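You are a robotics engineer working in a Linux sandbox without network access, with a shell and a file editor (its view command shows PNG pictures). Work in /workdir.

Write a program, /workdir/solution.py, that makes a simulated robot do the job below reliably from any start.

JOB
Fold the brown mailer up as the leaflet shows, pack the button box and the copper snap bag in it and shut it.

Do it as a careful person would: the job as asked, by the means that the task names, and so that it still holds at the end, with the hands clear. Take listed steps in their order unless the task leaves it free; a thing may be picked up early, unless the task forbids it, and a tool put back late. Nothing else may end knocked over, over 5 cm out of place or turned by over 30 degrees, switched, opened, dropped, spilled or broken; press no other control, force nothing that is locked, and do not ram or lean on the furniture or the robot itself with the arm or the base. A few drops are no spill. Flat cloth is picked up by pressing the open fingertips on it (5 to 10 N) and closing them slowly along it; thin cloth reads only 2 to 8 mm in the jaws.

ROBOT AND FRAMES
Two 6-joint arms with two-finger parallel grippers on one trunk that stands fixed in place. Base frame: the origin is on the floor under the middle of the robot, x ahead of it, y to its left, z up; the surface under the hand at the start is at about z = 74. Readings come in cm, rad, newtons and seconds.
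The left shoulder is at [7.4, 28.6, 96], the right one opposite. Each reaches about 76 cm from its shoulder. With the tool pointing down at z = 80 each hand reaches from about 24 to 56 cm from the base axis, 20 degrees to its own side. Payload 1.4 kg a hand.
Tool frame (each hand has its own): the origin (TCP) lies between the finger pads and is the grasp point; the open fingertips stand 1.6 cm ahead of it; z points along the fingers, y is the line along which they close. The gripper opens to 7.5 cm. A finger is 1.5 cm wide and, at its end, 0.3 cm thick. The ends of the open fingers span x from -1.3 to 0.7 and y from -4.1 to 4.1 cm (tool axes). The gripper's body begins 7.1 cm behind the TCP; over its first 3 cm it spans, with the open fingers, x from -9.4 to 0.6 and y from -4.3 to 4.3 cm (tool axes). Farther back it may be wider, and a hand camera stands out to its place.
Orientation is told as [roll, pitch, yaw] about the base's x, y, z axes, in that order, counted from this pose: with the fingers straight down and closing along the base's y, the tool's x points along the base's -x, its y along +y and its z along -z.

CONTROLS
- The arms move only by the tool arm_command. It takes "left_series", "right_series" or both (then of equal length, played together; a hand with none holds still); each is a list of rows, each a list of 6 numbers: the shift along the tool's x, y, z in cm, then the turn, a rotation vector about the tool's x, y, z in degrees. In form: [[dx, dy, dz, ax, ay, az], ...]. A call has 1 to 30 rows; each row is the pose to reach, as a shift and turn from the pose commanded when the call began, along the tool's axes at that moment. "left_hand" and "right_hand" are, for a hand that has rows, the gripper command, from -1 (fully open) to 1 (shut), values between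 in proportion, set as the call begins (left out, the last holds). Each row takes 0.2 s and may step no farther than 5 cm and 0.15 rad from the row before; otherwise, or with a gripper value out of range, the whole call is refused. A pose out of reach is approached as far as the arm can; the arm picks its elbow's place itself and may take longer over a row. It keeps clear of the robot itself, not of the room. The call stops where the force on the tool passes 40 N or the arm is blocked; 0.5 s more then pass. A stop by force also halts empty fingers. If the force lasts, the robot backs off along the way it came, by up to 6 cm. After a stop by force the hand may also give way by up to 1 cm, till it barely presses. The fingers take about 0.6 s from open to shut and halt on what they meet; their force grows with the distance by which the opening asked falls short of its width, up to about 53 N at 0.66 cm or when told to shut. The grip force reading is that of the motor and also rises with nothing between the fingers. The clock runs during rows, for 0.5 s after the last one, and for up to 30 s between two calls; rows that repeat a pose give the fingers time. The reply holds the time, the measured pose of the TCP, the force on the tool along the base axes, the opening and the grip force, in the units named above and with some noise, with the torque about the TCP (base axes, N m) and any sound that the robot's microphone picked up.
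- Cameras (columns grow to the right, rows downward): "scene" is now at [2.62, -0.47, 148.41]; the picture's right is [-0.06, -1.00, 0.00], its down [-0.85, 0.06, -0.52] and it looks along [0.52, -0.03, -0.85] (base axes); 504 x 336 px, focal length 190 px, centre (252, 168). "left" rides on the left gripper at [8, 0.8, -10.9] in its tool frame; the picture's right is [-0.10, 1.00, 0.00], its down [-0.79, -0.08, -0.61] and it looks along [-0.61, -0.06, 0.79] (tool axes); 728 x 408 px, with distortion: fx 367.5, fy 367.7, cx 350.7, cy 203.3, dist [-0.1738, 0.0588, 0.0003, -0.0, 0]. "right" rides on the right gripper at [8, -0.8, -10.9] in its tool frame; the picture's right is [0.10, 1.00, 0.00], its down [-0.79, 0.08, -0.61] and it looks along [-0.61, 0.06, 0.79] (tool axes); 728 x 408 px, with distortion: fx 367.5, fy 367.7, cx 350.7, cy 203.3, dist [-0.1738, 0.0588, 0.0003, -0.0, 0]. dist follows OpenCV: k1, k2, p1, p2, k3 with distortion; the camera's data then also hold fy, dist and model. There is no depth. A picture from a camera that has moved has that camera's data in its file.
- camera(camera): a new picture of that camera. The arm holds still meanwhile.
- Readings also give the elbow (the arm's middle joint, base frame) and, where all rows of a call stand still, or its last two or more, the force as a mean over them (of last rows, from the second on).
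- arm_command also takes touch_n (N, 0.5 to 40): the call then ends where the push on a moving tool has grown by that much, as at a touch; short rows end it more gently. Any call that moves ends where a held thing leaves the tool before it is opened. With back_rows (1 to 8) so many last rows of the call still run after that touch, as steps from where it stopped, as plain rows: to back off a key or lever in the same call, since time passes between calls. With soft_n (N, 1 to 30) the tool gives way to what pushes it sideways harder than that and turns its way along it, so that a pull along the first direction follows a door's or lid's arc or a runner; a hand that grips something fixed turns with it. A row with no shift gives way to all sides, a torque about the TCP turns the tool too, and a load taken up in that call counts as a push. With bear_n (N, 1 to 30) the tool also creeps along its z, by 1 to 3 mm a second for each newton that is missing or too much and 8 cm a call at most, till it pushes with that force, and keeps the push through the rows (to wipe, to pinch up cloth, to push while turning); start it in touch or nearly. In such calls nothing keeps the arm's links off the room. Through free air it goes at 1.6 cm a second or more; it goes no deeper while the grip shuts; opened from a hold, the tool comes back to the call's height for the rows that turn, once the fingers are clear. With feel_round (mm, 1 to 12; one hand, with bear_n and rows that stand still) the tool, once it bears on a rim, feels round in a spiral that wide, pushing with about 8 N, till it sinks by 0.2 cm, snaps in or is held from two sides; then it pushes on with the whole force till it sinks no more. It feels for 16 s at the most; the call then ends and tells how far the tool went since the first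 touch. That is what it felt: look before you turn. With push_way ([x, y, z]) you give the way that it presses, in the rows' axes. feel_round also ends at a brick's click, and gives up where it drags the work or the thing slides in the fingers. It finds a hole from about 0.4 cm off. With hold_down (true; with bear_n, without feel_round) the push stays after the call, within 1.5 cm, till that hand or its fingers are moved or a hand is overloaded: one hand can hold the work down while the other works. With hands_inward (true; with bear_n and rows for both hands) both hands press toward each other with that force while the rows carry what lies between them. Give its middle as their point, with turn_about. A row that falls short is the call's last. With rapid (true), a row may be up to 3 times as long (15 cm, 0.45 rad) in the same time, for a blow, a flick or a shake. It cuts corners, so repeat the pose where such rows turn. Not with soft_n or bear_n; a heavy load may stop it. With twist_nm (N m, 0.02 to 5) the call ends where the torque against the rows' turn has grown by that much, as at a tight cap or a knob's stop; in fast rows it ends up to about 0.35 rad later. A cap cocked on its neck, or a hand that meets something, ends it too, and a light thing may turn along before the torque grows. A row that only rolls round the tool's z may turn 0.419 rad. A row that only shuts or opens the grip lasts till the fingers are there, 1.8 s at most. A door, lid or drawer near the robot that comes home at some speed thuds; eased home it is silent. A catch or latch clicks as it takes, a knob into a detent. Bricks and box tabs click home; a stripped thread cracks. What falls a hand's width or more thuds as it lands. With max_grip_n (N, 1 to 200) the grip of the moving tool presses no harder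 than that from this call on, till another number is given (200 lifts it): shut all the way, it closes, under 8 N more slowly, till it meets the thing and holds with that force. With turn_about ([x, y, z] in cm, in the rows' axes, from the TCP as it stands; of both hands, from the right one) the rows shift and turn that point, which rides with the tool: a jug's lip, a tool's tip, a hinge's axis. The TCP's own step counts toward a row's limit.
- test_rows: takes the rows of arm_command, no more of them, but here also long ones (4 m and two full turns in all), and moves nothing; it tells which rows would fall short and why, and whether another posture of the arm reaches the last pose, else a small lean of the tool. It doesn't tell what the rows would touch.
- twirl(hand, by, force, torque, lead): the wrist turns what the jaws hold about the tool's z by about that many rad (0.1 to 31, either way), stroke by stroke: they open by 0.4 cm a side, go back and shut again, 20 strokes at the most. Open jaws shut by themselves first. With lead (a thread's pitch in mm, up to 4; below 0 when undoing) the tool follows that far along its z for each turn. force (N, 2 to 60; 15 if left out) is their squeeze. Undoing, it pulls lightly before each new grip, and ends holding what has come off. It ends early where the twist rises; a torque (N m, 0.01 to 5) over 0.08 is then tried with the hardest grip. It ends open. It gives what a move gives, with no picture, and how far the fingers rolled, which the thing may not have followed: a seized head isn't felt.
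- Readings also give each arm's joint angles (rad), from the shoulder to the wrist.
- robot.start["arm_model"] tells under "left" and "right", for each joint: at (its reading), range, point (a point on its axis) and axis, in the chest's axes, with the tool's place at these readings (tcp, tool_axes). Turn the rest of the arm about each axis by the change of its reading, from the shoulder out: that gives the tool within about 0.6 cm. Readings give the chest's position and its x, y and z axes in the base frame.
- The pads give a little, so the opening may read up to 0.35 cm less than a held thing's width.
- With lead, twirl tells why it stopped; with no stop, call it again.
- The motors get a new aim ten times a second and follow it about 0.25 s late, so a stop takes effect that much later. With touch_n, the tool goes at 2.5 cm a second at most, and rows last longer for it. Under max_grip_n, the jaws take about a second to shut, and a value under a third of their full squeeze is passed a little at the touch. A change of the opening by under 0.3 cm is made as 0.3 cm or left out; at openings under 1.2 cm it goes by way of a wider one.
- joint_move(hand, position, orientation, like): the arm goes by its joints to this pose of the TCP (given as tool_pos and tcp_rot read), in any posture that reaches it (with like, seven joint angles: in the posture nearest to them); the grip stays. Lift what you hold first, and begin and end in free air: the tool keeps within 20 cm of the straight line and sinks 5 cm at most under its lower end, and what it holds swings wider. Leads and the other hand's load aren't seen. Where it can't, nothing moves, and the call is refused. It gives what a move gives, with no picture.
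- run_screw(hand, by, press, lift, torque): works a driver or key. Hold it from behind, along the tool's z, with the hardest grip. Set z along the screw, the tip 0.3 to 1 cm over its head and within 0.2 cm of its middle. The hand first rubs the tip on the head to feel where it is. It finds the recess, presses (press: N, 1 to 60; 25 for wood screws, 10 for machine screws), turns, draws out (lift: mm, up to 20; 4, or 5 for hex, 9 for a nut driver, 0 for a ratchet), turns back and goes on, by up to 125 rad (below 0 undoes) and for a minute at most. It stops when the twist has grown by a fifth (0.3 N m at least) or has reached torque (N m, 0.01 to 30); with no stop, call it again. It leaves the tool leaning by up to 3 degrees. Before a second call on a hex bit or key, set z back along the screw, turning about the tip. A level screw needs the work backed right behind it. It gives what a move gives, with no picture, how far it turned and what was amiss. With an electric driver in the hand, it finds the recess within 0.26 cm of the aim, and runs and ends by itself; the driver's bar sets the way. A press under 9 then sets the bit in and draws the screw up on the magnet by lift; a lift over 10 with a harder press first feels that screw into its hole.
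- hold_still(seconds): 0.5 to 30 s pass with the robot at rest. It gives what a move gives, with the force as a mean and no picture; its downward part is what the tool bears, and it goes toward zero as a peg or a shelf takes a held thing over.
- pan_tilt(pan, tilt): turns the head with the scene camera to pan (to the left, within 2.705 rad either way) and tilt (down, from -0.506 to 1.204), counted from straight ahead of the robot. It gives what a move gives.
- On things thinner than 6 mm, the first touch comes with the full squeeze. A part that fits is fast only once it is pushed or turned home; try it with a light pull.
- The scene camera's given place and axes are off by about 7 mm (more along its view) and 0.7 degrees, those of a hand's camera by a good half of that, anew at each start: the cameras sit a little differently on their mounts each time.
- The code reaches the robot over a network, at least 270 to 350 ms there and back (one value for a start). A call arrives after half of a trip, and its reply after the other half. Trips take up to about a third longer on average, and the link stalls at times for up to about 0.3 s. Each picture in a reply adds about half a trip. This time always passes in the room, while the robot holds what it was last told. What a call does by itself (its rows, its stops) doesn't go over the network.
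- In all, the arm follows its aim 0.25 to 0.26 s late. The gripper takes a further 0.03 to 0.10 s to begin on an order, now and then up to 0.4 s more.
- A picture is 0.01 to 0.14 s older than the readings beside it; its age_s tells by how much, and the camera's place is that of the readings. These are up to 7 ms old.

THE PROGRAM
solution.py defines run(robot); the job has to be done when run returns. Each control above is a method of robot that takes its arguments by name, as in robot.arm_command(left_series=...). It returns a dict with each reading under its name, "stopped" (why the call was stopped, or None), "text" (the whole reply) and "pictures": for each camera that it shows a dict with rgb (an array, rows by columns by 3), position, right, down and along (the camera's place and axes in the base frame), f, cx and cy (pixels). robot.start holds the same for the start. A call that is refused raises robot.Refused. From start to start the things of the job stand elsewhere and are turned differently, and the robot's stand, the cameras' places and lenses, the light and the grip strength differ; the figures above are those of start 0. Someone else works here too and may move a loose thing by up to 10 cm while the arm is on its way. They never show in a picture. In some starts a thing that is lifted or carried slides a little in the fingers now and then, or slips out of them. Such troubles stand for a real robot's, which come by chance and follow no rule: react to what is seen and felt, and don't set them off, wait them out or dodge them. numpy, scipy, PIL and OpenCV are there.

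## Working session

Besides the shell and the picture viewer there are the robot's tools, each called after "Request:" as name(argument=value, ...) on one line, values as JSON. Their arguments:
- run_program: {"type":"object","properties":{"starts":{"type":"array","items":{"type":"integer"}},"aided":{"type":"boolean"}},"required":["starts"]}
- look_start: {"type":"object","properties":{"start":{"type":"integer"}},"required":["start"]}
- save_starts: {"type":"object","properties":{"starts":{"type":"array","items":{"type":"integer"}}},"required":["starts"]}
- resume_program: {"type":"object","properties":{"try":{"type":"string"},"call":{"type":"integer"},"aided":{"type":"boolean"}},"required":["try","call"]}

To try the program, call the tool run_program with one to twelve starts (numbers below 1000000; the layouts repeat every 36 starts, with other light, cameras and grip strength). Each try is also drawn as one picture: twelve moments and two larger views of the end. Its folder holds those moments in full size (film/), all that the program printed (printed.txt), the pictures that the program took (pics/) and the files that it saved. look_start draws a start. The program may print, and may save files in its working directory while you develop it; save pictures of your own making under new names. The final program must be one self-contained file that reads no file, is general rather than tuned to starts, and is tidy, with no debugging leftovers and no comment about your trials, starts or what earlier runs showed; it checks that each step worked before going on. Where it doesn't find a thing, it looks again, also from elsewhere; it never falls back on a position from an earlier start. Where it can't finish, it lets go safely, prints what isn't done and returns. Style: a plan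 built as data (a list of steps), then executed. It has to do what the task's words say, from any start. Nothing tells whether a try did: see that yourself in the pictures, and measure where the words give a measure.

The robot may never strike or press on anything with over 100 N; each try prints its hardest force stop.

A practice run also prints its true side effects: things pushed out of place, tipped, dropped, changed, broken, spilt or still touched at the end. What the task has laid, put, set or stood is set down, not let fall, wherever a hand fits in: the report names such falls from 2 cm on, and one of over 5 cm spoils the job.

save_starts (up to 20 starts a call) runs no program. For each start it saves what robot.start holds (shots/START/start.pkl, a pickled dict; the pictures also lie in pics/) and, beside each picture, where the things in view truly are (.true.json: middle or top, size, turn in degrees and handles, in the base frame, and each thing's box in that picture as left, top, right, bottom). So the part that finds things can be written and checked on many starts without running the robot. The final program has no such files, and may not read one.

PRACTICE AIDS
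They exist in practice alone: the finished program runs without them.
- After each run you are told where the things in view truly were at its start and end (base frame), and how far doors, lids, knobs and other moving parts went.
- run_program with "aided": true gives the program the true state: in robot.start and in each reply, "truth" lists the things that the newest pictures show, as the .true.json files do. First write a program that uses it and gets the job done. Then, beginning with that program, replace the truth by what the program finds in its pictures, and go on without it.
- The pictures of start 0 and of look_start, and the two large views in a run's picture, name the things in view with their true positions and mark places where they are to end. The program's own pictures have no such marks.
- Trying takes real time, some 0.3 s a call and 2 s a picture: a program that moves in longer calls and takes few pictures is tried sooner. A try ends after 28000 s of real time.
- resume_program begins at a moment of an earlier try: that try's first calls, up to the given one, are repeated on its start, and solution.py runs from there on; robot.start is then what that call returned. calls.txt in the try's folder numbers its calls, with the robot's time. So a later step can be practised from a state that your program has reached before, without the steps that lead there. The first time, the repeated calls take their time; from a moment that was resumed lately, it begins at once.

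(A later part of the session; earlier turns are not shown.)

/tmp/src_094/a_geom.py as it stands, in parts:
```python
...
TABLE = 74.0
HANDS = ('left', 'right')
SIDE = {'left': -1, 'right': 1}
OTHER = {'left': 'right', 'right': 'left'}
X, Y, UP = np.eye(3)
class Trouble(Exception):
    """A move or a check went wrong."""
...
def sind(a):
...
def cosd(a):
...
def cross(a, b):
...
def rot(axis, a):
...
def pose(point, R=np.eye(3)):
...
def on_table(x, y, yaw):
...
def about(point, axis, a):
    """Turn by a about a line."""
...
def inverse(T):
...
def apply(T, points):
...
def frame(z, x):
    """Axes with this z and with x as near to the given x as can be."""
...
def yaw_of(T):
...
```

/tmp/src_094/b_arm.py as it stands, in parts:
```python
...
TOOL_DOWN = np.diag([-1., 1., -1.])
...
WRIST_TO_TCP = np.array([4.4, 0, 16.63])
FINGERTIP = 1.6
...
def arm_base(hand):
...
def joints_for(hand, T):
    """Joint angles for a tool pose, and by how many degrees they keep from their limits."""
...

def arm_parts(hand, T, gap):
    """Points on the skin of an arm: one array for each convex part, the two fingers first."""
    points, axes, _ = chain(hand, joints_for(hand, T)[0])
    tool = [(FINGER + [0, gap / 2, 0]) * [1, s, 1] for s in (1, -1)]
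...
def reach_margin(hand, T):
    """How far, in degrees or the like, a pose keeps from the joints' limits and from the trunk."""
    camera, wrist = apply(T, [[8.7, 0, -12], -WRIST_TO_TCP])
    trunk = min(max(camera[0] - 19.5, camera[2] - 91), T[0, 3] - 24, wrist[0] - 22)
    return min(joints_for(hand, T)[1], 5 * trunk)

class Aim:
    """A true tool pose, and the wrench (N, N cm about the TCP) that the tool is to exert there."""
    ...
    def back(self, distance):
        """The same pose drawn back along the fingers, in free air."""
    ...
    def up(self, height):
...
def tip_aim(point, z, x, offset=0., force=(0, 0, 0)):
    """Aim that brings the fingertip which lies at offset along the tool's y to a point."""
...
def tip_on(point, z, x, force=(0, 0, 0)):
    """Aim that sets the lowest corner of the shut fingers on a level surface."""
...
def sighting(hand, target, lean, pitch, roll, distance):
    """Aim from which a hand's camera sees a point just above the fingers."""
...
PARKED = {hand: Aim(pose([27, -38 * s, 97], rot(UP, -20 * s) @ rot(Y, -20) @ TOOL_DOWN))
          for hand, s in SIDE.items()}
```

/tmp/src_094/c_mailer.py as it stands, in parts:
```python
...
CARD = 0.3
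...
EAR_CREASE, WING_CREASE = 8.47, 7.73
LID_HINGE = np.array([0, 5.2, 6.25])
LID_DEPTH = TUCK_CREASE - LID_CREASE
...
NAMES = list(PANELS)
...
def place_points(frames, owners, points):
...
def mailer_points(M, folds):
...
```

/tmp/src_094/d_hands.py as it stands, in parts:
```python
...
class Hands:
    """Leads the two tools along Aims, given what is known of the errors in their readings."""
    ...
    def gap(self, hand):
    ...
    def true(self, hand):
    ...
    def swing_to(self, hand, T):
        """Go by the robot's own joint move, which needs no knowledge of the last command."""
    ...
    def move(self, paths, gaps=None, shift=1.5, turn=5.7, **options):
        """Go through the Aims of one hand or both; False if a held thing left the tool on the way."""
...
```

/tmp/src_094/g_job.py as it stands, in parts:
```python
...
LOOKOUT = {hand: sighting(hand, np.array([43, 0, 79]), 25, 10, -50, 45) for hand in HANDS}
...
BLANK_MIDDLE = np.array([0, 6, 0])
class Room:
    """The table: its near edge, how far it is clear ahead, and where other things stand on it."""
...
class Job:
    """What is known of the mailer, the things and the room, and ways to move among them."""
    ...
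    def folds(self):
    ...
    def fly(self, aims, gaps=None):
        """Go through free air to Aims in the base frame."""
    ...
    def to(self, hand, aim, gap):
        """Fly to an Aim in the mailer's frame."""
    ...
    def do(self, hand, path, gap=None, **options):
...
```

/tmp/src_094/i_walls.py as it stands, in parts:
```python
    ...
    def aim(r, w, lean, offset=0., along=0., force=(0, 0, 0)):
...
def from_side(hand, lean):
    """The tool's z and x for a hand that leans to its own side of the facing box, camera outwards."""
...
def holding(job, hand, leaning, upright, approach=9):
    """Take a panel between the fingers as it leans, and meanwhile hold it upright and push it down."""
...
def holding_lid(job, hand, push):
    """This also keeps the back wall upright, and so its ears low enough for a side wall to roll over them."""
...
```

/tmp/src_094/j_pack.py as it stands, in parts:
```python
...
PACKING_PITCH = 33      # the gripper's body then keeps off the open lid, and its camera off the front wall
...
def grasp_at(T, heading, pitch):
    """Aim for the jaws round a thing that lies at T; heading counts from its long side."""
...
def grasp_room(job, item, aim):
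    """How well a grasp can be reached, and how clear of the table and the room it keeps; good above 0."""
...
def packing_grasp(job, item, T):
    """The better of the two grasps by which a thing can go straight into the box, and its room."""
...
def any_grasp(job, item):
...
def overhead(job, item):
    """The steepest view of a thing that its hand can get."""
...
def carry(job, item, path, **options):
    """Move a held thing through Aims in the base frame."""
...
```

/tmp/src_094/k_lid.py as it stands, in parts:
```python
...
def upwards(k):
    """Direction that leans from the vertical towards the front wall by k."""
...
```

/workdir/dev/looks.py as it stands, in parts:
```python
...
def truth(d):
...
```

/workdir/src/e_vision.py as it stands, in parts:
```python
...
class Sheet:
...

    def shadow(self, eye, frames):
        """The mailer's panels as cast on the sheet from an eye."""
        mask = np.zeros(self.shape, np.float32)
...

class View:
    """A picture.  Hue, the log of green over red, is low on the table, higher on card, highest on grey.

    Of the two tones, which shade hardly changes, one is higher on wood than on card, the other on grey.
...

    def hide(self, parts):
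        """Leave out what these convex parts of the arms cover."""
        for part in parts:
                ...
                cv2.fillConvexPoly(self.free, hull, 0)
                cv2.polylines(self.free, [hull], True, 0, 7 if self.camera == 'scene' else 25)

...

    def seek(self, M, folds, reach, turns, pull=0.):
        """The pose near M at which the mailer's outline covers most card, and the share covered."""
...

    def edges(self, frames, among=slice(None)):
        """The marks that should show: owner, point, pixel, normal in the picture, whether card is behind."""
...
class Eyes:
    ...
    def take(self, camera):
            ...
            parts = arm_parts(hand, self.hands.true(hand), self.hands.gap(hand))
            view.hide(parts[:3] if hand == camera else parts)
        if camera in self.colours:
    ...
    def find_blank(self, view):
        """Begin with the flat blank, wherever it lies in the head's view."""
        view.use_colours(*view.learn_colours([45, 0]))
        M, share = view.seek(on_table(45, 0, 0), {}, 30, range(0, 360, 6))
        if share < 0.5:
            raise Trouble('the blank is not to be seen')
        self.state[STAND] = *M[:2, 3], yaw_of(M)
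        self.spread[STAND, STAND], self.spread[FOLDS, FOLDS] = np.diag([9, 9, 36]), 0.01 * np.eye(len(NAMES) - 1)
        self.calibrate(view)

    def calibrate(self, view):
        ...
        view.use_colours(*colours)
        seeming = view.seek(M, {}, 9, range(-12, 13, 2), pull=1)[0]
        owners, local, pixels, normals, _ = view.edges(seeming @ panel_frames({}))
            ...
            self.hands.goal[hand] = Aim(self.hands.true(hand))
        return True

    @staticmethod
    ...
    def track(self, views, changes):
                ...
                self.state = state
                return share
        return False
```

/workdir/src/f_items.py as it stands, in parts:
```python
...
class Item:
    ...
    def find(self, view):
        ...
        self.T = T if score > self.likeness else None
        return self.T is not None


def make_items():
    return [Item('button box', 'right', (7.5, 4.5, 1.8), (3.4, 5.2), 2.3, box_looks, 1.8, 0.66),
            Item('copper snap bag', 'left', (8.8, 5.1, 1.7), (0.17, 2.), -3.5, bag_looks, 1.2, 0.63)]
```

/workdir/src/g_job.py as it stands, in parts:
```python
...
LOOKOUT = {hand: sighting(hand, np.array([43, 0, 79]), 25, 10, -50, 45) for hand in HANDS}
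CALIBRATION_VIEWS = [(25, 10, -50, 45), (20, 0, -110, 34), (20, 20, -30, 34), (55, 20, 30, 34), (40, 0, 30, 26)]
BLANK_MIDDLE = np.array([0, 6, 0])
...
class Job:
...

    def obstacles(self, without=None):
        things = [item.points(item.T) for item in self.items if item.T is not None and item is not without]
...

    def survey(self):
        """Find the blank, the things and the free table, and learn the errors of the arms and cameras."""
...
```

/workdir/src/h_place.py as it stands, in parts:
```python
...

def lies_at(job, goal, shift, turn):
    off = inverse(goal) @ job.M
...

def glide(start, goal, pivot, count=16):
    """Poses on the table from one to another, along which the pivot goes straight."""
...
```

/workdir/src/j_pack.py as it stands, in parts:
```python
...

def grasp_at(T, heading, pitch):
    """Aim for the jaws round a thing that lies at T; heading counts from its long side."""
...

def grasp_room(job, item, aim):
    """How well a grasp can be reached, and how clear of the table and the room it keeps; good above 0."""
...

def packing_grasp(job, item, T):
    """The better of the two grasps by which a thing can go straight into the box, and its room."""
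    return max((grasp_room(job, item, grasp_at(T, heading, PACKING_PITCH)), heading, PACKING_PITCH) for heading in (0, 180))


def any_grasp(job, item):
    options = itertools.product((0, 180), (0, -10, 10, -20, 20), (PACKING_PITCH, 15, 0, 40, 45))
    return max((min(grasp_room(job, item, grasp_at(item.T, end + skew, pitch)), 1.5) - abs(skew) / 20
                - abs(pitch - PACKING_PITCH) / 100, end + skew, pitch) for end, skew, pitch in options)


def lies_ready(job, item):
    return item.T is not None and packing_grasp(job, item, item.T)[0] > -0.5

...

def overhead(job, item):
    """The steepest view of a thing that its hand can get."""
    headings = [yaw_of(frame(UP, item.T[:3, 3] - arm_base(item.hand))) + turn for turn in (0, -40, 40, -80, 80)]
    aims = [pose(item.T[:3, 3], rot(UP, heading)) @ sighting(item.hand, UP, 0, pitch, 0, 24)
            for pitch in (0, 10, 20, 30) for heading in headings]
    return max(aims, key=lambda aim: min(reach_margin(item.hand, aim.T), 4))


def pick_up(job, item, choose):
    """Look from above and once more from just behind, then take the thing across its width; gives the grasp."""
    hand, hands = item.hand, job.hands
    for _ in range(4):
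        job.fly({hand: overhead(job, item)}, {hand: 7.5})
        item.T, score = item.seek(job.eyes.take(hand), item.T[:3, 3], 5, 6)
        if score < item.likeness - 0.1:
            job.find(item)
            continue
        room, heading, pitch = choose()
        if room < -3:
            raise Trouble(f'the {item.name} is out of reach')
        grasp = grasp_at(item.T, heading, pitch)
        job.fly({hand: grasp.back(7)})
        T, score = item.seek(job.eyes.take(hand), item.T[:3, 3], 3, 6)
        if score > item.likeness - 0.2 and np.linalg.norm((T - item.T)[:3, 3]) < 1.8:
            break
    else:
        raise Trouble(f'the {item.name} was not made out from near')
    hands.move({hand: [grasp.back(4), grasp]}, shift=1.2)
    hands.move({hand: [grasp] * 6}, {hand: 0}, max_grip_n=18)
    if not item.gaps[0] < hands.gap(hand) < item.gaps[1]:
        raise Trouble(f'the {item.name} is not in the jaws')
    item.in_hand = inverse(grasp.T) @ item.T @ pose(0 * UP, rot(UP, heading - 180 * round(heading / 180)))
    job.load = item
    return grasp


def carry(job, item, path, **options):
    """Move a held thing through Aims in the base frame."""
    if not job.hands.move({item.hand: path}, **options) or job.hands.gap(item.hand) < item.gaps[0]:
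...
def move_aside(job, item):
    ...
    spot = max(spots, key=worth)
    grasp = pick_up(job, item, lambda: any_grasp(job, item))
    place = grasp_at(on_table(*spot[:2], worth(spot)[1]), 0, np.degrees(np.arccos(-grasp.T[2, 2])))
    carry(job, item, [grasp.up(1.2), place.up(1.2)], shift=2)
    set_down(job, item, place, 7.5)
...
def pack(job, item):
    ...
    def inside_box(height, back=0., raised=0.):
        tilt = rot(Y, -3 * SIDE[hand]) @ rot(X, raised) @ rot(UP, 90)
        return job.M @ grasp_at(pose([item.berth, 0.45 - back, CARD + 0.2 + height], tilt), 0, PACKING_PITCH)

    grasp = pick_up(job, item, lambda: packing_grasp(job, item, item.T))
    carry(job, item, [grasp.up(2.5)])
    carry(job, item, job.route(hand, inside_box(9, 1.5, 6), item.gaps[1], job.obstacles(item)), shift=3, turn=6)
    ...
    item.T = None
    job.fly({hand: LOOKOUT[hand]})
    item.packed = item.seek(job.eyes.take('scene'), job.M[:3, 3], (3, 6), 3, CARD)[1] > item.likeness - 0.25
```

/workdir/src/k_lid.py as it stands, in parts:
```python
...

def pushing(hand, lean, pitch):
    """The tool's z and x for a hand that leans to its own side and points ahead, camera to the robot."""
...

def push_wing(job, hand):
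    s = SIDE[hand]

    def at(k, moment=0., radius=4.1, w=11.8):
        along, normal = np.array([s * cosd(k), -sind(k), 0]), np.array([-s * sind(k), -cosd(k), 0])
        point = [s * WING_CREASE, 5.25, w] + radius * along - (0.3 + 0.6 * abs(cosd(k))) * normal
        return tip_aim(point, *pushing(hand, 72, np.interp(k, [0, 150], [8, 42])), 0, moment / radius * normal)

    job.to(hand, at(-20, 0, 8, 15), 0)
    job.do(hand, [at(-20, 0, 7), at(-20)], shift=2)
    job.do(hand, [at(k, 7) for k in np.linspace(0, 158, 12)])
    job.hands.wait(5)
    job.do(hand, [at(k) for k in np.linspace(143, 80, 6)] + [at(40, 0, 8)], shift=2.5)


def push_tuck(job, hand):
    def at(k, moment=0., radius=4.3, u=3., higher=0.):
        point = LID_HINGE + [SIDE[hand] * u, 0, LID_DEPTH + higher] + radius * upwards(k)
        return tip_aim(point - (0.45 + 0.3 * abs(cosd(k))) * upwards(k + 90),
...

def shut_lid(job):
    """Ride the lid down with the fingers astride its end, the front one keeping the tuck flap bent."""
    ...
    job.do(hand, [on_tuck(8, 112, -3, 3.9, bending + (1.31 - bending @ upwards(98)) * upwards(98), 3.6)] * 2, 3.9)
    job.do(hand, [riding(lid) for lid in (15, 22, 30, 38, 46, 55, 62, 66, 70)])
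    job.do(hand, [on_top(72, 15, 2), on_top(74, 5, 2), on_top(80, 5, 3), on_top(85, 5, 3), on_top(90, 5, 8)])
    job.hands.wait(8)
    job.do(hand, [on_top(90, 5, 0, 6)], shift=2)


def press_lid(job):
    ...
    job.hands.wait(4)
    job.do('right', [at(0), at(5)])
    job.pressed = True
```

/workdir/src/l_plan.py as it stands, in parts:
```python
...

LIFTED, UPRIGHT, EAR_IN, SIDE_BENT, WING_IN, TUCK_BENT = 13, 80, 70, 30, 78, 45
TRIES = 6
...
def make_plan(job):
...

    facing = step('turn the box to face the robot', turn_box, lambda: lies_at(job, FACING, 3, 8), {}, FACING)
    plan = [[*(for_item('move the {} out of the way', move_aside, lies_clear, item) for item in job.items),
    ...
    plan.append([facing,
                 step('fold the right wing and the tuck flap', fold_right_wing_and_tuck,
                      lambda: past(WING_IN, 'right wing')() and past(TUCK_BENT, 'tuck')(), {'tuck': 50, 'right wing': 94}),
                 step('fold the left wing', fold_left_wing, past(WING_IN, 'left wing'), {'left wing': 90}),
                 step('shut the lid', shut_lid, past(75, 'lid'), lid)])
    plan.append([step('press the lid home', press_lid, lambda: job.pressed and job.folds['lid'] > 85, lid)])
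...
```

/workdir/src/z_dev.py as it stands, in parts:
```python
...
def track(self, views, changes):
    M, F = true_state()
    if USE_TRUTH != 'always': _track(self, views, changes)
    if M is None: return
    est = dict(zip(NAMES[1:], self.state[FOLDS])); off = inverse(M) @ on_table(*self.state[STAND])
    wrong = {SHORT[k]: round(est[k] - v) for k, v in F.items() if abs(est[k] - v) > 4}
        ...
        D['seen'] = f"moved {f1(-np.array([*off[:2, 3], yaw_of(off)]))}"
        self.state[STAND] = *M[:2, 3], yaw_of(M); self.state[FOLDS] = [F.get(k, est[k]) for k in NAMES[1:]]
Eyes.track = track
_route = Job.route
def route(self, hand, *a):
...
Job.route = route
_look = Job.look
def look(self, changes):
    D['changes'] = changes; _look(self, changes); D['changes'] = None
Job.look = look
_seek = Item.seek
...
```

```bash
cd /workdir && cat > dev/w20.py <<'E'
exec(open('/workdir/dev/off.py').read())
from scipy.optimize import differential_evolution
L=pickle.load(open(glob.glob('runs/096*/near.pkl')[0],'rb')); ok=np.array(['every' in t for T,t in L])
P=np.array([np.vstack(arm_parts('left',T,7.5)[:7]) for T,t in L]); old=np.array([reach_margin('left',T) for T,t in L])
print('old rule: accepts',(old>0).sum(),'of which bad',((old>0)&~ok).sum(),'rejects good',((old<=0)&ok).sum())
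def m(p):
    d1=np.linalg.norm(np.maximum(np.dstack([P[...,0]-p[0],P[...,1]-p[1],P[...,2]-p[2]]),0),axis=2)-p[3]
    d2=np.linalg.norm(np.maximum(np.dstack([P[...,0]-p[4],P[...,1]-p[5]]),0),axis=2)-p[3]
    return np.minimum(d1,d2).min(1)
f=lambda p:np.log1p(np.exp(np.clip(-np.where(ok,1,-1)*m(p)*4,-50,50))).clip(0,4).sum()
r=differential_evolution(f,[(8,24),(10,50),(70,100),(1,5),(0,24),(0,30)],seed=0,maxiter=60,popsize=10); print(r.x,r.fun,((m(r.x)>0)!=ok).sum())
for (T,t),a,o in zip(L,m(r.x),ok):
    if (a>0)!=o: print(T[:3,3].round(),o,round(a,1))
E
python3 dev/w20.py
```

```text
old rule: accepts 61 of which bad 2 rejects good 54
[15.29 43.54 84.4   1.34  1.15 29.88] 25.977110790084513 9
[23. 29. 83.] False 0.1
[23. 34. 82.] False 2.1
[23. 33. 83.] False 3.1
[24.  6. 76.] False 0.7
[20.  2. 76.] True -0.4
[25.  7. 76.] False 0.3
[20. 11. 76.] True -0.1
[23. 22. 76.] False 0.0
[20. 10. 76.] True -0.2
```

```bash
cd /workdir && python3 - <<'E'
p='src/b_arm.py'; s=open(p).read()
s=s.replace('''    camera, wrist = apply(T, [[8.7, 0, -12], -WRIST_TO_TCP])
    trunk = min(max(camera[0] - 19.5, camera[2] - 91), T[0, 3] - 24, wrist[0] - 22)
    return''','''    corners, wrist = apply(T, TOOL_CORNERS), apply(T, -WRIST_TO_TCP)
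    trunk = min(np.maximum(corners[:, 0] - 16.7, corners[:, 2] - 87).min(), wrist[0] - 21)
    return''')
s=s.replace('''

def arm_parts(''','''TOOL_CORNERS = np.array([(x, s * y, z) for s in (1, -1) for x, y, z in
                         ((0, 4, 1.6), (0.7, 6.2, -6), (-7.5, 6.2, -6), (-9.4, 4.3, -8), (10.5, 2.6, -11.5))])


def arm_parts(''')
open(p,'w').write(s)
E
python3 - <<'E'
exec(open('/workdir/dev/st.py').read())
L=pickle.load(open(glob.glob('runs/096*/near.pkl')[0],'rb')); ok=np.array(['every' in t for T,t in L]); m=np.array([reach_margin('left',T) for T,t in L])
for lim in (0,2,4): print(lim,'accepts',(m>lim).sum(),'of which bad',((m>lim)&~ok).sum(),'rejects good',((m<=lim)&ok).sum())
for (T,t),a,o in zip(L,m,ok):
    if a>0 and not o: print(T[:3,3].round(),round(a,1),apply(T,-WRIST_TO_TCP).round(),np.degrees(joints_for('left',T)[0]).round(),t[75:110])
J=state('094_start52',25); it=J.items[1]
for x in (21,22.4,24):
  for yaw in (-92,-45,0,45):
    it.T=on_table(x,10.9,yaw); print(x,yaw,np.round(any_grasp(J,it),1),end=' | ')
  print()
E
```

```text
0 accepts 109 of which bad 4 rejects good 8
2 accepts 102 of which bad 2 rejects good 13
4 accepts 90 of which bad 1 rejects good 24
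[21. 11. 83.] 3.7 [23.  7. 99.] [-54.  16. 124.  43.   1.  13.] dy; short by 0.3 cm and 0.017 rad; 
[21.  9. 83.] 1.6 [ 21.   9. 100.] [-54.   6. 135.  26.  -2.   7.] dy; short by 0.7 cm and 0.052 rad; 
[23. 33. 83.] 10.1 [ 24.  34. 100.] [ 12. -11. 150.  32.   2. -11.] dy; short by 3.4 cm and 0.087 rad; 
[24.  6. 76.] 1.4 [27. 10. 92.] [-43.  26. 130.  25. -32.  91.] dy; short by 1.1 cm and 0.122 rad; 
21 -92 [-12.2 -20.   45. ] | 21 -45 [-4. 10.  0.] | 21 0 [-3.1  0.   0. ] | 21 45 [ -4. -10.   0.] | 
22.4 -92 [ -5.2 -20.   45. ] | 22.4 -45 [-3.1  0.   0. ] | 22.4 0 [-3.1  0.   0. ] | 22.4 45 [ -2.9 190.   45. ] | 
24 -92 [ 0.3  0.  33. ] | 24 -45 [ -2.8 -20.    0. ] | 24 0 [-3.1  0.   0. ] | 24 45 [  0.3 180.   33. ] | 
```

```bash
cd /workdir && python3 - <<'E'
def sub(p,*pairs):
    s=open('src/'+p).read()
    for a,b in zip(pairs[::2],pairs[1::2]):
        assert s.count(a)==1,(p,a,s.count(a)); s=s.replace(a,b)
    open('src/'+p,'w').write(s)
open('dev/ed.py','w').write('''def sub(p,*pairs):
    s=open('/workdir/src/'+p).read()
    for a,b in zip(pairs[::2],pairs[1::2]):
        assert s.count(a)==1,(p,a,s.count(a)); s=s.replace(a,b)
    open('/workdir/src/'+p,'w').write(s)
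def between(p,a,b,new):
    s=open('/workdir/src/'+p).read(); i=s.index(a); j=s.index(b,i) if b else len(s)
    open('/workdir/src/'+p,'w').write(s[:i]+new+s[j:])
''')
exec(open('dev/ed.py').read())
between('j_pack.py','def grasp_at(','def grasp_room','''def grasp_at(T, heading, pitch=PACKING_PITCH, roll=0):
    """Aim for the jaws round a thing that lies at T; heading counts from its long side."""
    R = rot(UP, heading) @ rot(X, roll) @ rot(Y, -pitch)
    return T @ tip_on((0.15 + 3 * abs(sind(roll))) * UP, R @ -UP, R @ -X)


''')
between('j_pack.py','def packing_grasp(','def lies_ready','''def packing_grasp(job, item, T):
    """The better of the two grasps by which a thing can go straight into the box: its room and its angles."""
    return max((grasp_room(job, item, grasp_at(T, heading)), heading, PACKING_PITCH, 0) for heading in (0, 180))


def any_grasp(job, item):
    options = itertools.product((0, 180), (0, -10, 10, -20, 20), (PACKING_PITCH, 15, 0, -15, -30, 40, 45), (0, -15, 15))
    return max((min(grasp_room(job, item, grasp_at(item.T, end + skew, pitch, roll)), 1.5) - abs(skew) / 20
                - abs(pitch - PACKING_PITCH) / 100 - abs(roll) / 10, end + skew, pitch, roll)
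               for end, skew, pitch, roll in options)


''')
between('j_pack.py','def overhead(','def carry','''def overhead(job, item):
    """The steepest view of a thing that its hand can get."""
    headings = [yaw_of(frame(UP, item.T[:3, 3] - arm_base(item.hand))) + turn for turn in (0, -40, 40, -80, 80)]
    aims = [pose(item.T[:3, 3], rot(UP, heading)) @ sighting(item.hand, UP, 0, pitch, 0, distance)
            for pitch in (0, 10, 20, 30) for distance in (31, 25) for heading in headings]
    return max(aims, key=lambda aim: min(reach_margin(item.hand, aim.T), 4))


def pick_up(job, item, choose):
    """Look from above and once more from just behind, then take the thing across its width; gives the angles."""
    hand, hands = item.hand, job.hands
    for _ in range(4):
        job.fly({hand: overhead(job, item)}, {hand: 7.5})
        T, score = item.seek(job.view_beside_mailer(hand), item.T[:3, 3], 5, 6)
        if score < item.likeness - 0.1:
            job.find(item)
            continue
        item.T = T
        room, *angles = choose()
        if room < -3:
            raise Trouble(f'the {item.name} is out of reach')
        grasp = grasp_at(item.T, *angles)
        job.fly({hand: grasp.back(7)})
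        T, score = item.seek(job.view_beside_mailer(hand), item.T[:3, 3], 3, 6)
        if score > item.likeness - 0.2 and np.linalg.norm((T - item.T)[:3, 3]) < 1.8:
            break
    else:
        raise Trouble(f'the {item.name} was not made out from near')
    hands.move({hand: [grasp.back(4), grasp]}, shift=1.2)
    hands.move({hand: [grasp] * 6}, {hand: 0}, max_grip_n=18)
    if not item.gaps[0] < hands.gap(hand) < item.gaps[1]:
        raise Trouble(f'the {item.name} is not in the jaws')
    item.in_hand = inverse(grasp.T) @ item.T @ pose(0 * UP, rot(UP, angles[0] - 180 * round(angles[0] / 180)))
    job.load = item
    return angles


''')
sub('j_pack.py','''    grasp = pick_up(job, item, lambda: any_grasp(job, item))
    place = grasp_at(on_table(*spot[:2], worth(spot)[1]), 0, np.degrees(np.arccos(-grasp.T[2, 2])))
    carry(job, item, [grasp.up(1.2), place.up(1.2)], shift=2)''','''    heading, *lean = pick_up(job, item, lambda: any_grasp(job, item))
    place = grasp_at(on_table(*spot[:2], worth(spot)[1]), 0, *lean)
    carry(job, item, [grasp_at(item.T, heading, *lean).up(1.2), place.up(1.2)], shift=2)''',
'''tilt), 0, PACKING_PITCH)

    grasp = pick_up(job, item, lambda: packing_grasp(job, item, item.T))
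    carry(job, item, [grasp.up(2.5)])''','''tilt), 0)

    angles = pick_up(job, item, lambda: packing_grasp(job, item, item.T))
    carry(job, item, [grasp_at(item.T, *angles).up(2.5)])''',
'''    job.fly({hand: LOOKOUT[hand]})
    item.packed = item.seek(job.eyes.take('scene'), job.M[:3, 3], (3, 6), 3, CARD)[1] > item.likeness - 0.25
''','')
between('g_job.py','    def survey(self):',None,'''    def find_blank(self):
        """Look for the flat blank with the head, and again with the head and the arms turned elsewhere."""
        for aims, pan, tilt in ((PARKED, 0., 1.), (PARKED, 0.15, 0.9), (RAISED, -0.15, 1.1), (RAISED, 0., 1.)):
            for hand in HANDS:
                self.hands.swing_to(hand, aims[hand].T)
            self.hands.call('pan_tilt', pan=pan, tilt=tilt)
            self.eyes = Eyes(self.hands)
            view = self.eyes.take('scene')
            if self.eyes.find_blank(view):
                return view
        raise Trouble('the blank is not to be seen')

    def survey(self):
        """Find the blank, the things and the free table, and learn the errors of the arms and cameras."""
        for _ in range(3):
            view = self.find_blank()
            own = [item.points(item.T) for item in self.items if item.find(view)]
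            self.room = Room(view, np.vstack([mailer_points(self.M, {}), *own]))
            middle, learnt = np.clip(apply(self.M, BLANK_MIDDLE), [41, -8, 0], [48, 8, TABLE]), []
            for sight in CALIBRATION_VIEWS:
                self.fly({hand: sighting(hand, middle - 2 * SIDE[hand] * Y, *sight) for hand in HANDS})
                learnt.append([self.eyes.calibrate(self.eyes.take(hand)) for hand in HANDS])
            before = self.M
            if np.sum(learnt, axis=0).min() >= 3 and self.try_look({}) and self.lies_at(before, 1, 3):
                return
        raise Trouble('the blank was not made out from near, or did not lie still')

    def lies_at(self, goal, shift, turn):
        off = inverse(goal) @ self.M
        return np.linalg.norm(off[:2, 3]) < shift and abs(yaw_of(off)) < turn

    def try_look(self, changes):
        """See where the mailer is now and how far its folds have gone; False if it is not made out."""
        at_lid = 'lid' in changes or any('wing' in name for name in changes) or self.folds['right wing'] > 30
        for aims in (LID_LOOKOUT, LOOKOUT)[::1 if at_lid else -1]:
            self.fly(aims)
            if max(map(self.hands.gap, HANDS)) > 1:
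                self.hands.move({hand: [aims[hand]] * 2 for hand in HANDS}, dict.fromkeys(HANDS, 0))
            views = [self.eyes.take(camera) for camera in ('scene', *HANDS)]
            if self.eyes.track(views, changes):
                for item in self.items:
                    if item.T is None and self.folds['left outer'] > ROLLED and not item.packed:
                        item.packed = item.lies_in(self.M, views[0])
                return True
        return False

    def look(self, changes):
        if not self.try_look(changes):
            raise Trouble('the mailer is not to be made out')

    def view_beside_mailer(self, camera):
        view = self.eyes.take(camera)
        corners = place_points(state_frames(self.eyes.state), CORNER_OWNER, CORNERS)
        view.hide([corners[CORNER_OWNER == i] for i in range(len(NAMES))], 3)
        return view

    def find(self, item):
        """Look for a thing with the head, the arms out of its way in turn, and then with the hands."""
        for aims, cameras in ((PARKED, ['scene']), (LOOKOUT, ['scene', *HANDS]), (RAISED, ['scene'])):
            self.fly(aims)
            if any(item.find(self.view_beside_mailer(camera)) for camera in cameras):
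                return
        raise Trouble(f'the {item.name} is not to be seen')
''')
sub('g_job.py','CALIBRATION_VIEWS =','''LID_LOOKOUT = {hand: sighting(hand, np.array([45, 0, 85]), 45, 20, -20, 38) for hand in HANDS}
CALIBRATION_VIEWS =''')
sub('b_arm.py','''          for hand, s in SIDE.items()}''','''          for hand, s in SIDE.items()}
RAISED = {hand: Aim(pose([30, -58 * s, 112], rot(UP, -50 * s) @ rot(Y, -50) @ TOOL_DOWN)) for hand, s in SIDE.items()}

''')
between('h_place.py','def lies_at(','def glide','')
sub('e_vision.py','''    def hide(self, parts):
        """Leave out what these convex parts of the arms cover."""''','''    def hide(self, parts, rim):
        """Leave out what these convex parts cover, and a rim of so many pixels."""''',"0, 7 if self.camera == 'scene' else 25)","0, 2 * rim + 1)",
"view.hide(parts[:3] if hand == camera else parts)","view.hide(parts[:3] if hand == camera else parts, 3 if camera == 'scene' else 12)",
'''        """Begin with the flat blank, wherever it lies in the head's view."""
        view.use_colours(*view.learn_colours([45, 0]))
        M, share = view.seek(on_table(45, 0, 0), {}, 30, range(0, 360, 6))
        if share < 0.5:
            raise Trouble('the blank is not to be seen')
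''','''        """Begin with the flat blank, wherever it lies in the head's view; False if it is not made out."""
        view.use_colours(*view.learn_colours([45, 0]))
        M = view.seek(on_table(45, 0, 0), 30, range(0, 360, 6))
''',"        self.calibrate(view)\n","        return self.calibrate(view)\n",
"view.seek(M, {}, 9, range(-12, 13, 2), pull=1)[0]","view.seek(M, 9, range(-12, 13, 2), pull=1)",
"                return share\n","                return True\n")
between('e_vision.py','    def seek(self, M, folds','    def edges','''    def seek(self, M, reach, turns, pull=0.):
        """The pose near M at which the flat blank's outline covers most card."""
        small, large = Sheet(M[:3, 3], 30, 2), Sheet(M[:3, 3], 30 + reach, 2)
        card, shifts = self.lay(large, self.card)[0], Sheet([0, 0], reach, 2).points * [1, 1, 0]
        options = []
        for turn in turns:
            turned, shape = M @ pose(0 * UP, rot(UP, turn)), np.zeros(small.shape, np.float32)
            corners = (apply(turned, CORNERS)[:, :2] - small.corner)[:, ::-1] * small.scale * 16
            for i in range(len(NAMES)):
                cv2.fillPoly(shape, [corners[CORNER_OWNER == i].astype(np.int32)], 1, shift=4)
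            scores = cv2.matchTemplate(card, shape, cv2.TM_CCORR).ravel() - pull * ((shifts**2).sum(1) + turn**2 / 9)
            options.append((scores.max(), pose(shifts[scores.argmax()]) @ turned))
        return max(options, key=lambda option: option[0])[1]

''')
between('e_vision.py','\n    def shadow(self','\n\nclass View','')
sub('f_items.py','''        return self.T is not None
''','''        return self.T is not None

    def lies_in(self, M, view):
        return self.seek(view, M[:3, 3], (3, 6), 3, CARD)[1] > self.likeness - 0.2
''')
between('k_lid.py','def push_wing(','def push_tuck','''def push_wing(job, hand):
    """Swing a wing so far over that it springs back to just inside the wall; farther if it fell short before."""
    s, angle = SIDE[hand], job.folds[f'{hand} wing']
    far = {'left': 172, 'right': 161}[hand] + (min(25, 1.7 * (95 - angle)) if angle > 60 else 0)

    def at(k, moment=0., radius=4.1, w=11.8):
        along, normal = np.array([s * cosd(k), -sind(k), 0]), np.array([-s * sind(k), -cosd(k), 0])
        point = [s * WING_CREASE, 5.25, w] + radius * along - (0.3 + 0.6 * abs(cosd(k))) * normal
        return tip_aim(point, *pushing(hand, 72, np.interp(k, [0, 150], [8, 42])), 0, moment / radius * normal)

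    job.to(hand, at(-20, 0, 8, 15), 0)
    job.do(hand, [at(-20, 0, 7), at(-20)], shift=2)
    job.do(hand, [at(k, 7) for k in np.linspace(0, far, 13)])
    job.hands.wait(5)
    job.do(hand, [at(k) for k in np.linspace(150, 80, 6)] + [at(40, 0, 8)], shift=2.5)


''')
between('k_lid.py','def push_tuck(','def shut_lid','''def holding_tuck(job, hand):
    crease, u = LID_HINGE + LID_DEPTH * UP, 4.3 * SIDE[hand] * X
    upright = about(crease, X, job.folds['tuck']) @ tip_aim(crease + u + 2.9 * UP, *from_side(hand, 60)).T
    grip = Aim(upright, np.r_[-3 * UP, cross(crease + u - upright[:3, 3], -3 * UP)])
    return holding(job, hand, about(LID_HINGE, X, job.folds['lid']) @ grip, grip)


def fold_wing(job, hand):
    """The other hand holds the lid or, if its own wing is already in the way, the tuck flap."""
    holder = OTHER[hand]
    with holding_tuck(job, holder) if job.folds[f'{holder} wing'] > 30 else holding_lid(job, holder, 5):
        push_wing(job, hand)


def fold_tuck(job):
    def at(k, moment=0., radius=4.3, u=3., higher=0.):
        point = LID_HINGE + [u, 0, LID_DEPTH + higher] + radius * upwards(k)
        return tip_aim(point - (0.45 + 0.3 * abs(cosd(k))) * upwards(k + 90),
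                       *pushing('right', 62, np.interp(k, [0, 130], [8, 44])), 0, moment / radius * upwards(k + 90))

    with holding_lid(job, 'left', 5):
        job.to('right', at(-10, u=12, higher=6), 0)
        job.do('right', [at(-10, higher=4), at(-10)], shift=2)
        job.do('right', [at(k, 13.5) for k in np.linspace(10, 103, 8)])
        job.hands.wait(5)
        job.do('right', [at(80, 6), at(60), at(45), at(45, u=12, higher=3)], shift=2.5)


''')
sub('k_lid.py','''    job.do(hand, [riding(lid) for lid in (15, 22, 30, 38, 46, 55, 62, 66, 70)])
''','''    job.do(hand, [riding(lid) for lid in (15, 22, 30, 38, 46, 55, 62, 66, 70)])
    if job.height(hand) > RIDDEN:
        job.do(hand, [riding(lid) for lid in (55, 38, 22)] + [Aim(start.T), start.up(5)])
        raise Trouble('the lid caught on a wall')
''','''    job.do('right', [at(0), at(5)])
    job.pressed = True
''','''    job.pressed = job.height('right') < 6.9
    job.do('right', [at(0), at(5)])
''','def pushing(','''RIDDEN = 12.5      # the fingers come lower than this unless a wing has caught on a wall


def pushing(''')
sub('g_job.py','    def obstacles(self','''    def height(self, hand):
        """Of the fingertips over the table."""
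        return apply(self.hands.true(hand), FINGERTIP * UP)[2] - TABLE

    def obstacles(self''')
s=open('src/l_plan.py').read().replace('lies_at(job, ','job.lies_at(').replace('13, 80, 70, 30, 78, 45','13, 80, 70, 30, 89, 45'); open('src/l_plan.py','w').write(s)
between('l_plan.py',"                 step('fold the right wing and","                 step('shut the lid'","""                 step('fold the right wing', fold_wing, past(WING_IN, 'right wing'), {'right wing': 94}, 'right'),
                 step('fold the tuck flap', fold_tuck, either(past(TUCK_BENT, 'tuck'), past(30, 'left wing')), {'tuck': 55}),
                 step('fold the left wing', fold_wing, past(WING_IN, 'left wing'), {'left wing': 92}, 'left'),
""")
sub('z_dev.py',"""    if USE_TRUTH != 'always': _track(self, views, changes)
    if M is None: return
""","""    ok = USE_TRUTH == 'always' or _track(self, views, changes)
    D['seen'] = f'est {f1([self.state[FOLD[k]] for k in changes])} M {f1(self.state[STAND])}' if ok else 'LOST'
    if not ok: log('   lost')
    if M is None: return ok
""","""for k in NAMES[1:]]
Eyes.track""","""for k in NAMES[1:]]
    return ok
Eyes.track""","""_look = Job.look
def look(self, changes):
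    D['changes'] = changes; _look(self, changes); D['changes'] = None
Job.look = look""","""_look = Job.try_look
def look(self, changes):
    D['changes'] = changes; ok = _look(self, changes); D['changes'] = None
    return ok
Job.try_look = look
_wait = Hands.wait
def wait(self, seconds):
    _wait(self, seconds)
    if seconds >= 4 and 'tuck' in D['tag']:
        for c in ('scene', 'right'): D['job'].eyes.take(c)
Hands.wait = wait""")
E
./mk.sh "USE_TRUTH = 'x'"; cat > dev/w21.py <<'E'
exec(open('/workdir/dev/w11.py').read().split("if __name__")[0])
print([round(reach_margin('left',a['left'].T)) for a in (RAISED,LID_LOOKOUT,PARKED)],LID_LOOKOUT['left'].T[:3,3])
for run in RUNS.split(','):
    out=[]
    for fs in looks(run):
        d,E,v=load(fs[0])
        if d['tag'].startswith(('roll the left','pack')):
            M=on_table(*truth(d)[STAND]); out.append('/'.join(f'{it.seek(v,M[:3,3],(3,6),3,CARD)[1]:.2f}' for it in make_items()))
    print(run,*out)
exec(open('/workdir/dev/st.py').read())
J=state('094_start52',25); it=J.items[1]
for x in (21,22.4,24):
  for yaw in (-92,-45,0,45):
    it.T=on_table(x,10.9,yaw); t=time.time(); print(x,yaw,np.round(any_grasp(J,it),1),round(reach_margin('left',overhead(J,it).T)),end=' | ')
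  print(time.time()-t)
E
python3 dev/w21.py; python3 dev/w7.py 2>&1 | grep -c True
```

```text
[13, 37, 23] [30.27 15.93 97.33]
089_start0
089_start22 0.26/0.09 0.68/0.18 0.67/0.60
089_start24
089_start3
089_start9 0.37/0.17 0.67/0.20 0.66/0.58
089_start12
094_start36 0.39/0.09 0.61/0.33 0.60/0.45
094_start39 0.39/0.18 0.64/0.22 0.65/0.59
094_start48 0.37/0.23 0.64/0.42 0.64/0.54
094_start60 0.35/0.09 0.67/0.25 0.65/0.50
094_start41 0.39/0.20 0.64/0.24 0.64/0.36
21 -92 [ -3. -20.  40. -15.] 7 | 21 -45 [  0.4  10.  -30.    0. ] 7 | 21 0 [  1.   0. -15.   0.] 7 | 21 45 [  0.4 -10.  -30.    0. ] 7 | 0.08955264091491699
22.4 -92 [ -0.6 -10.   33.  -15. ] 6 | 22.4 -45 [  1.   0. -15.   0.] 6 | 22.4 0 [  1.   0. -15.   0.] 6 | 22.4 45 [  1.   0. -15.   0.] 6 | 0.08653903007507324
24 -92 [ 0.3  0.  33.   0. ] 14 | 24 -45 [  1.   0. -15.   0.] 14 | 24 0 [  1.   0. -15.   0.] 14 | 24 45 [  1.   0. -15.   0.] 14 | 0.1344892978668213
18
```

```bash
cd /workdir; ls; wc -l src/*.py; cat mk.sh; ls runs | tail -20
```

```text
dev
kin.py
lay.py
lg.sh
mk.sh
pics
runs
shots
solution.py
src
start0
v
x.sh
  115 src/a_geom.py
  187 src/b_arm.py
   74 src/c_mailer.py
  101 src/d_hands.py
  362 src/e_vision.py
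   75 src/f_items.py
  190 src/g_job.py
  114 src/h_place.py
  179 src/i_walls.py
  140 src/j_pack.py
  106 src/k_lid.py
   86 src/l_plan.py
  137 src/z_dev.py
 1866 total
#!/bin/sh
# mk.sh [lines to append]: development build
cd /workdir; cat src/[a-z]_*.py > solution.py; for l in "$@"; do echo "$l" >> solution.py; done; python3 -m pyflakes solution.py 2>/dev/null | grep -v redefinition | head; python3 -c "exec(open('solution.py').read())"
087_start24
088_start7
089_start0
089_start12
089_start22
089_start24
089_start3
089_start9
090_start24
091_start24
092_start24
093_start24
094_start36
094_start39
094_start41
094_start48
094_start52
094_start60
095_start48
096_start52
```

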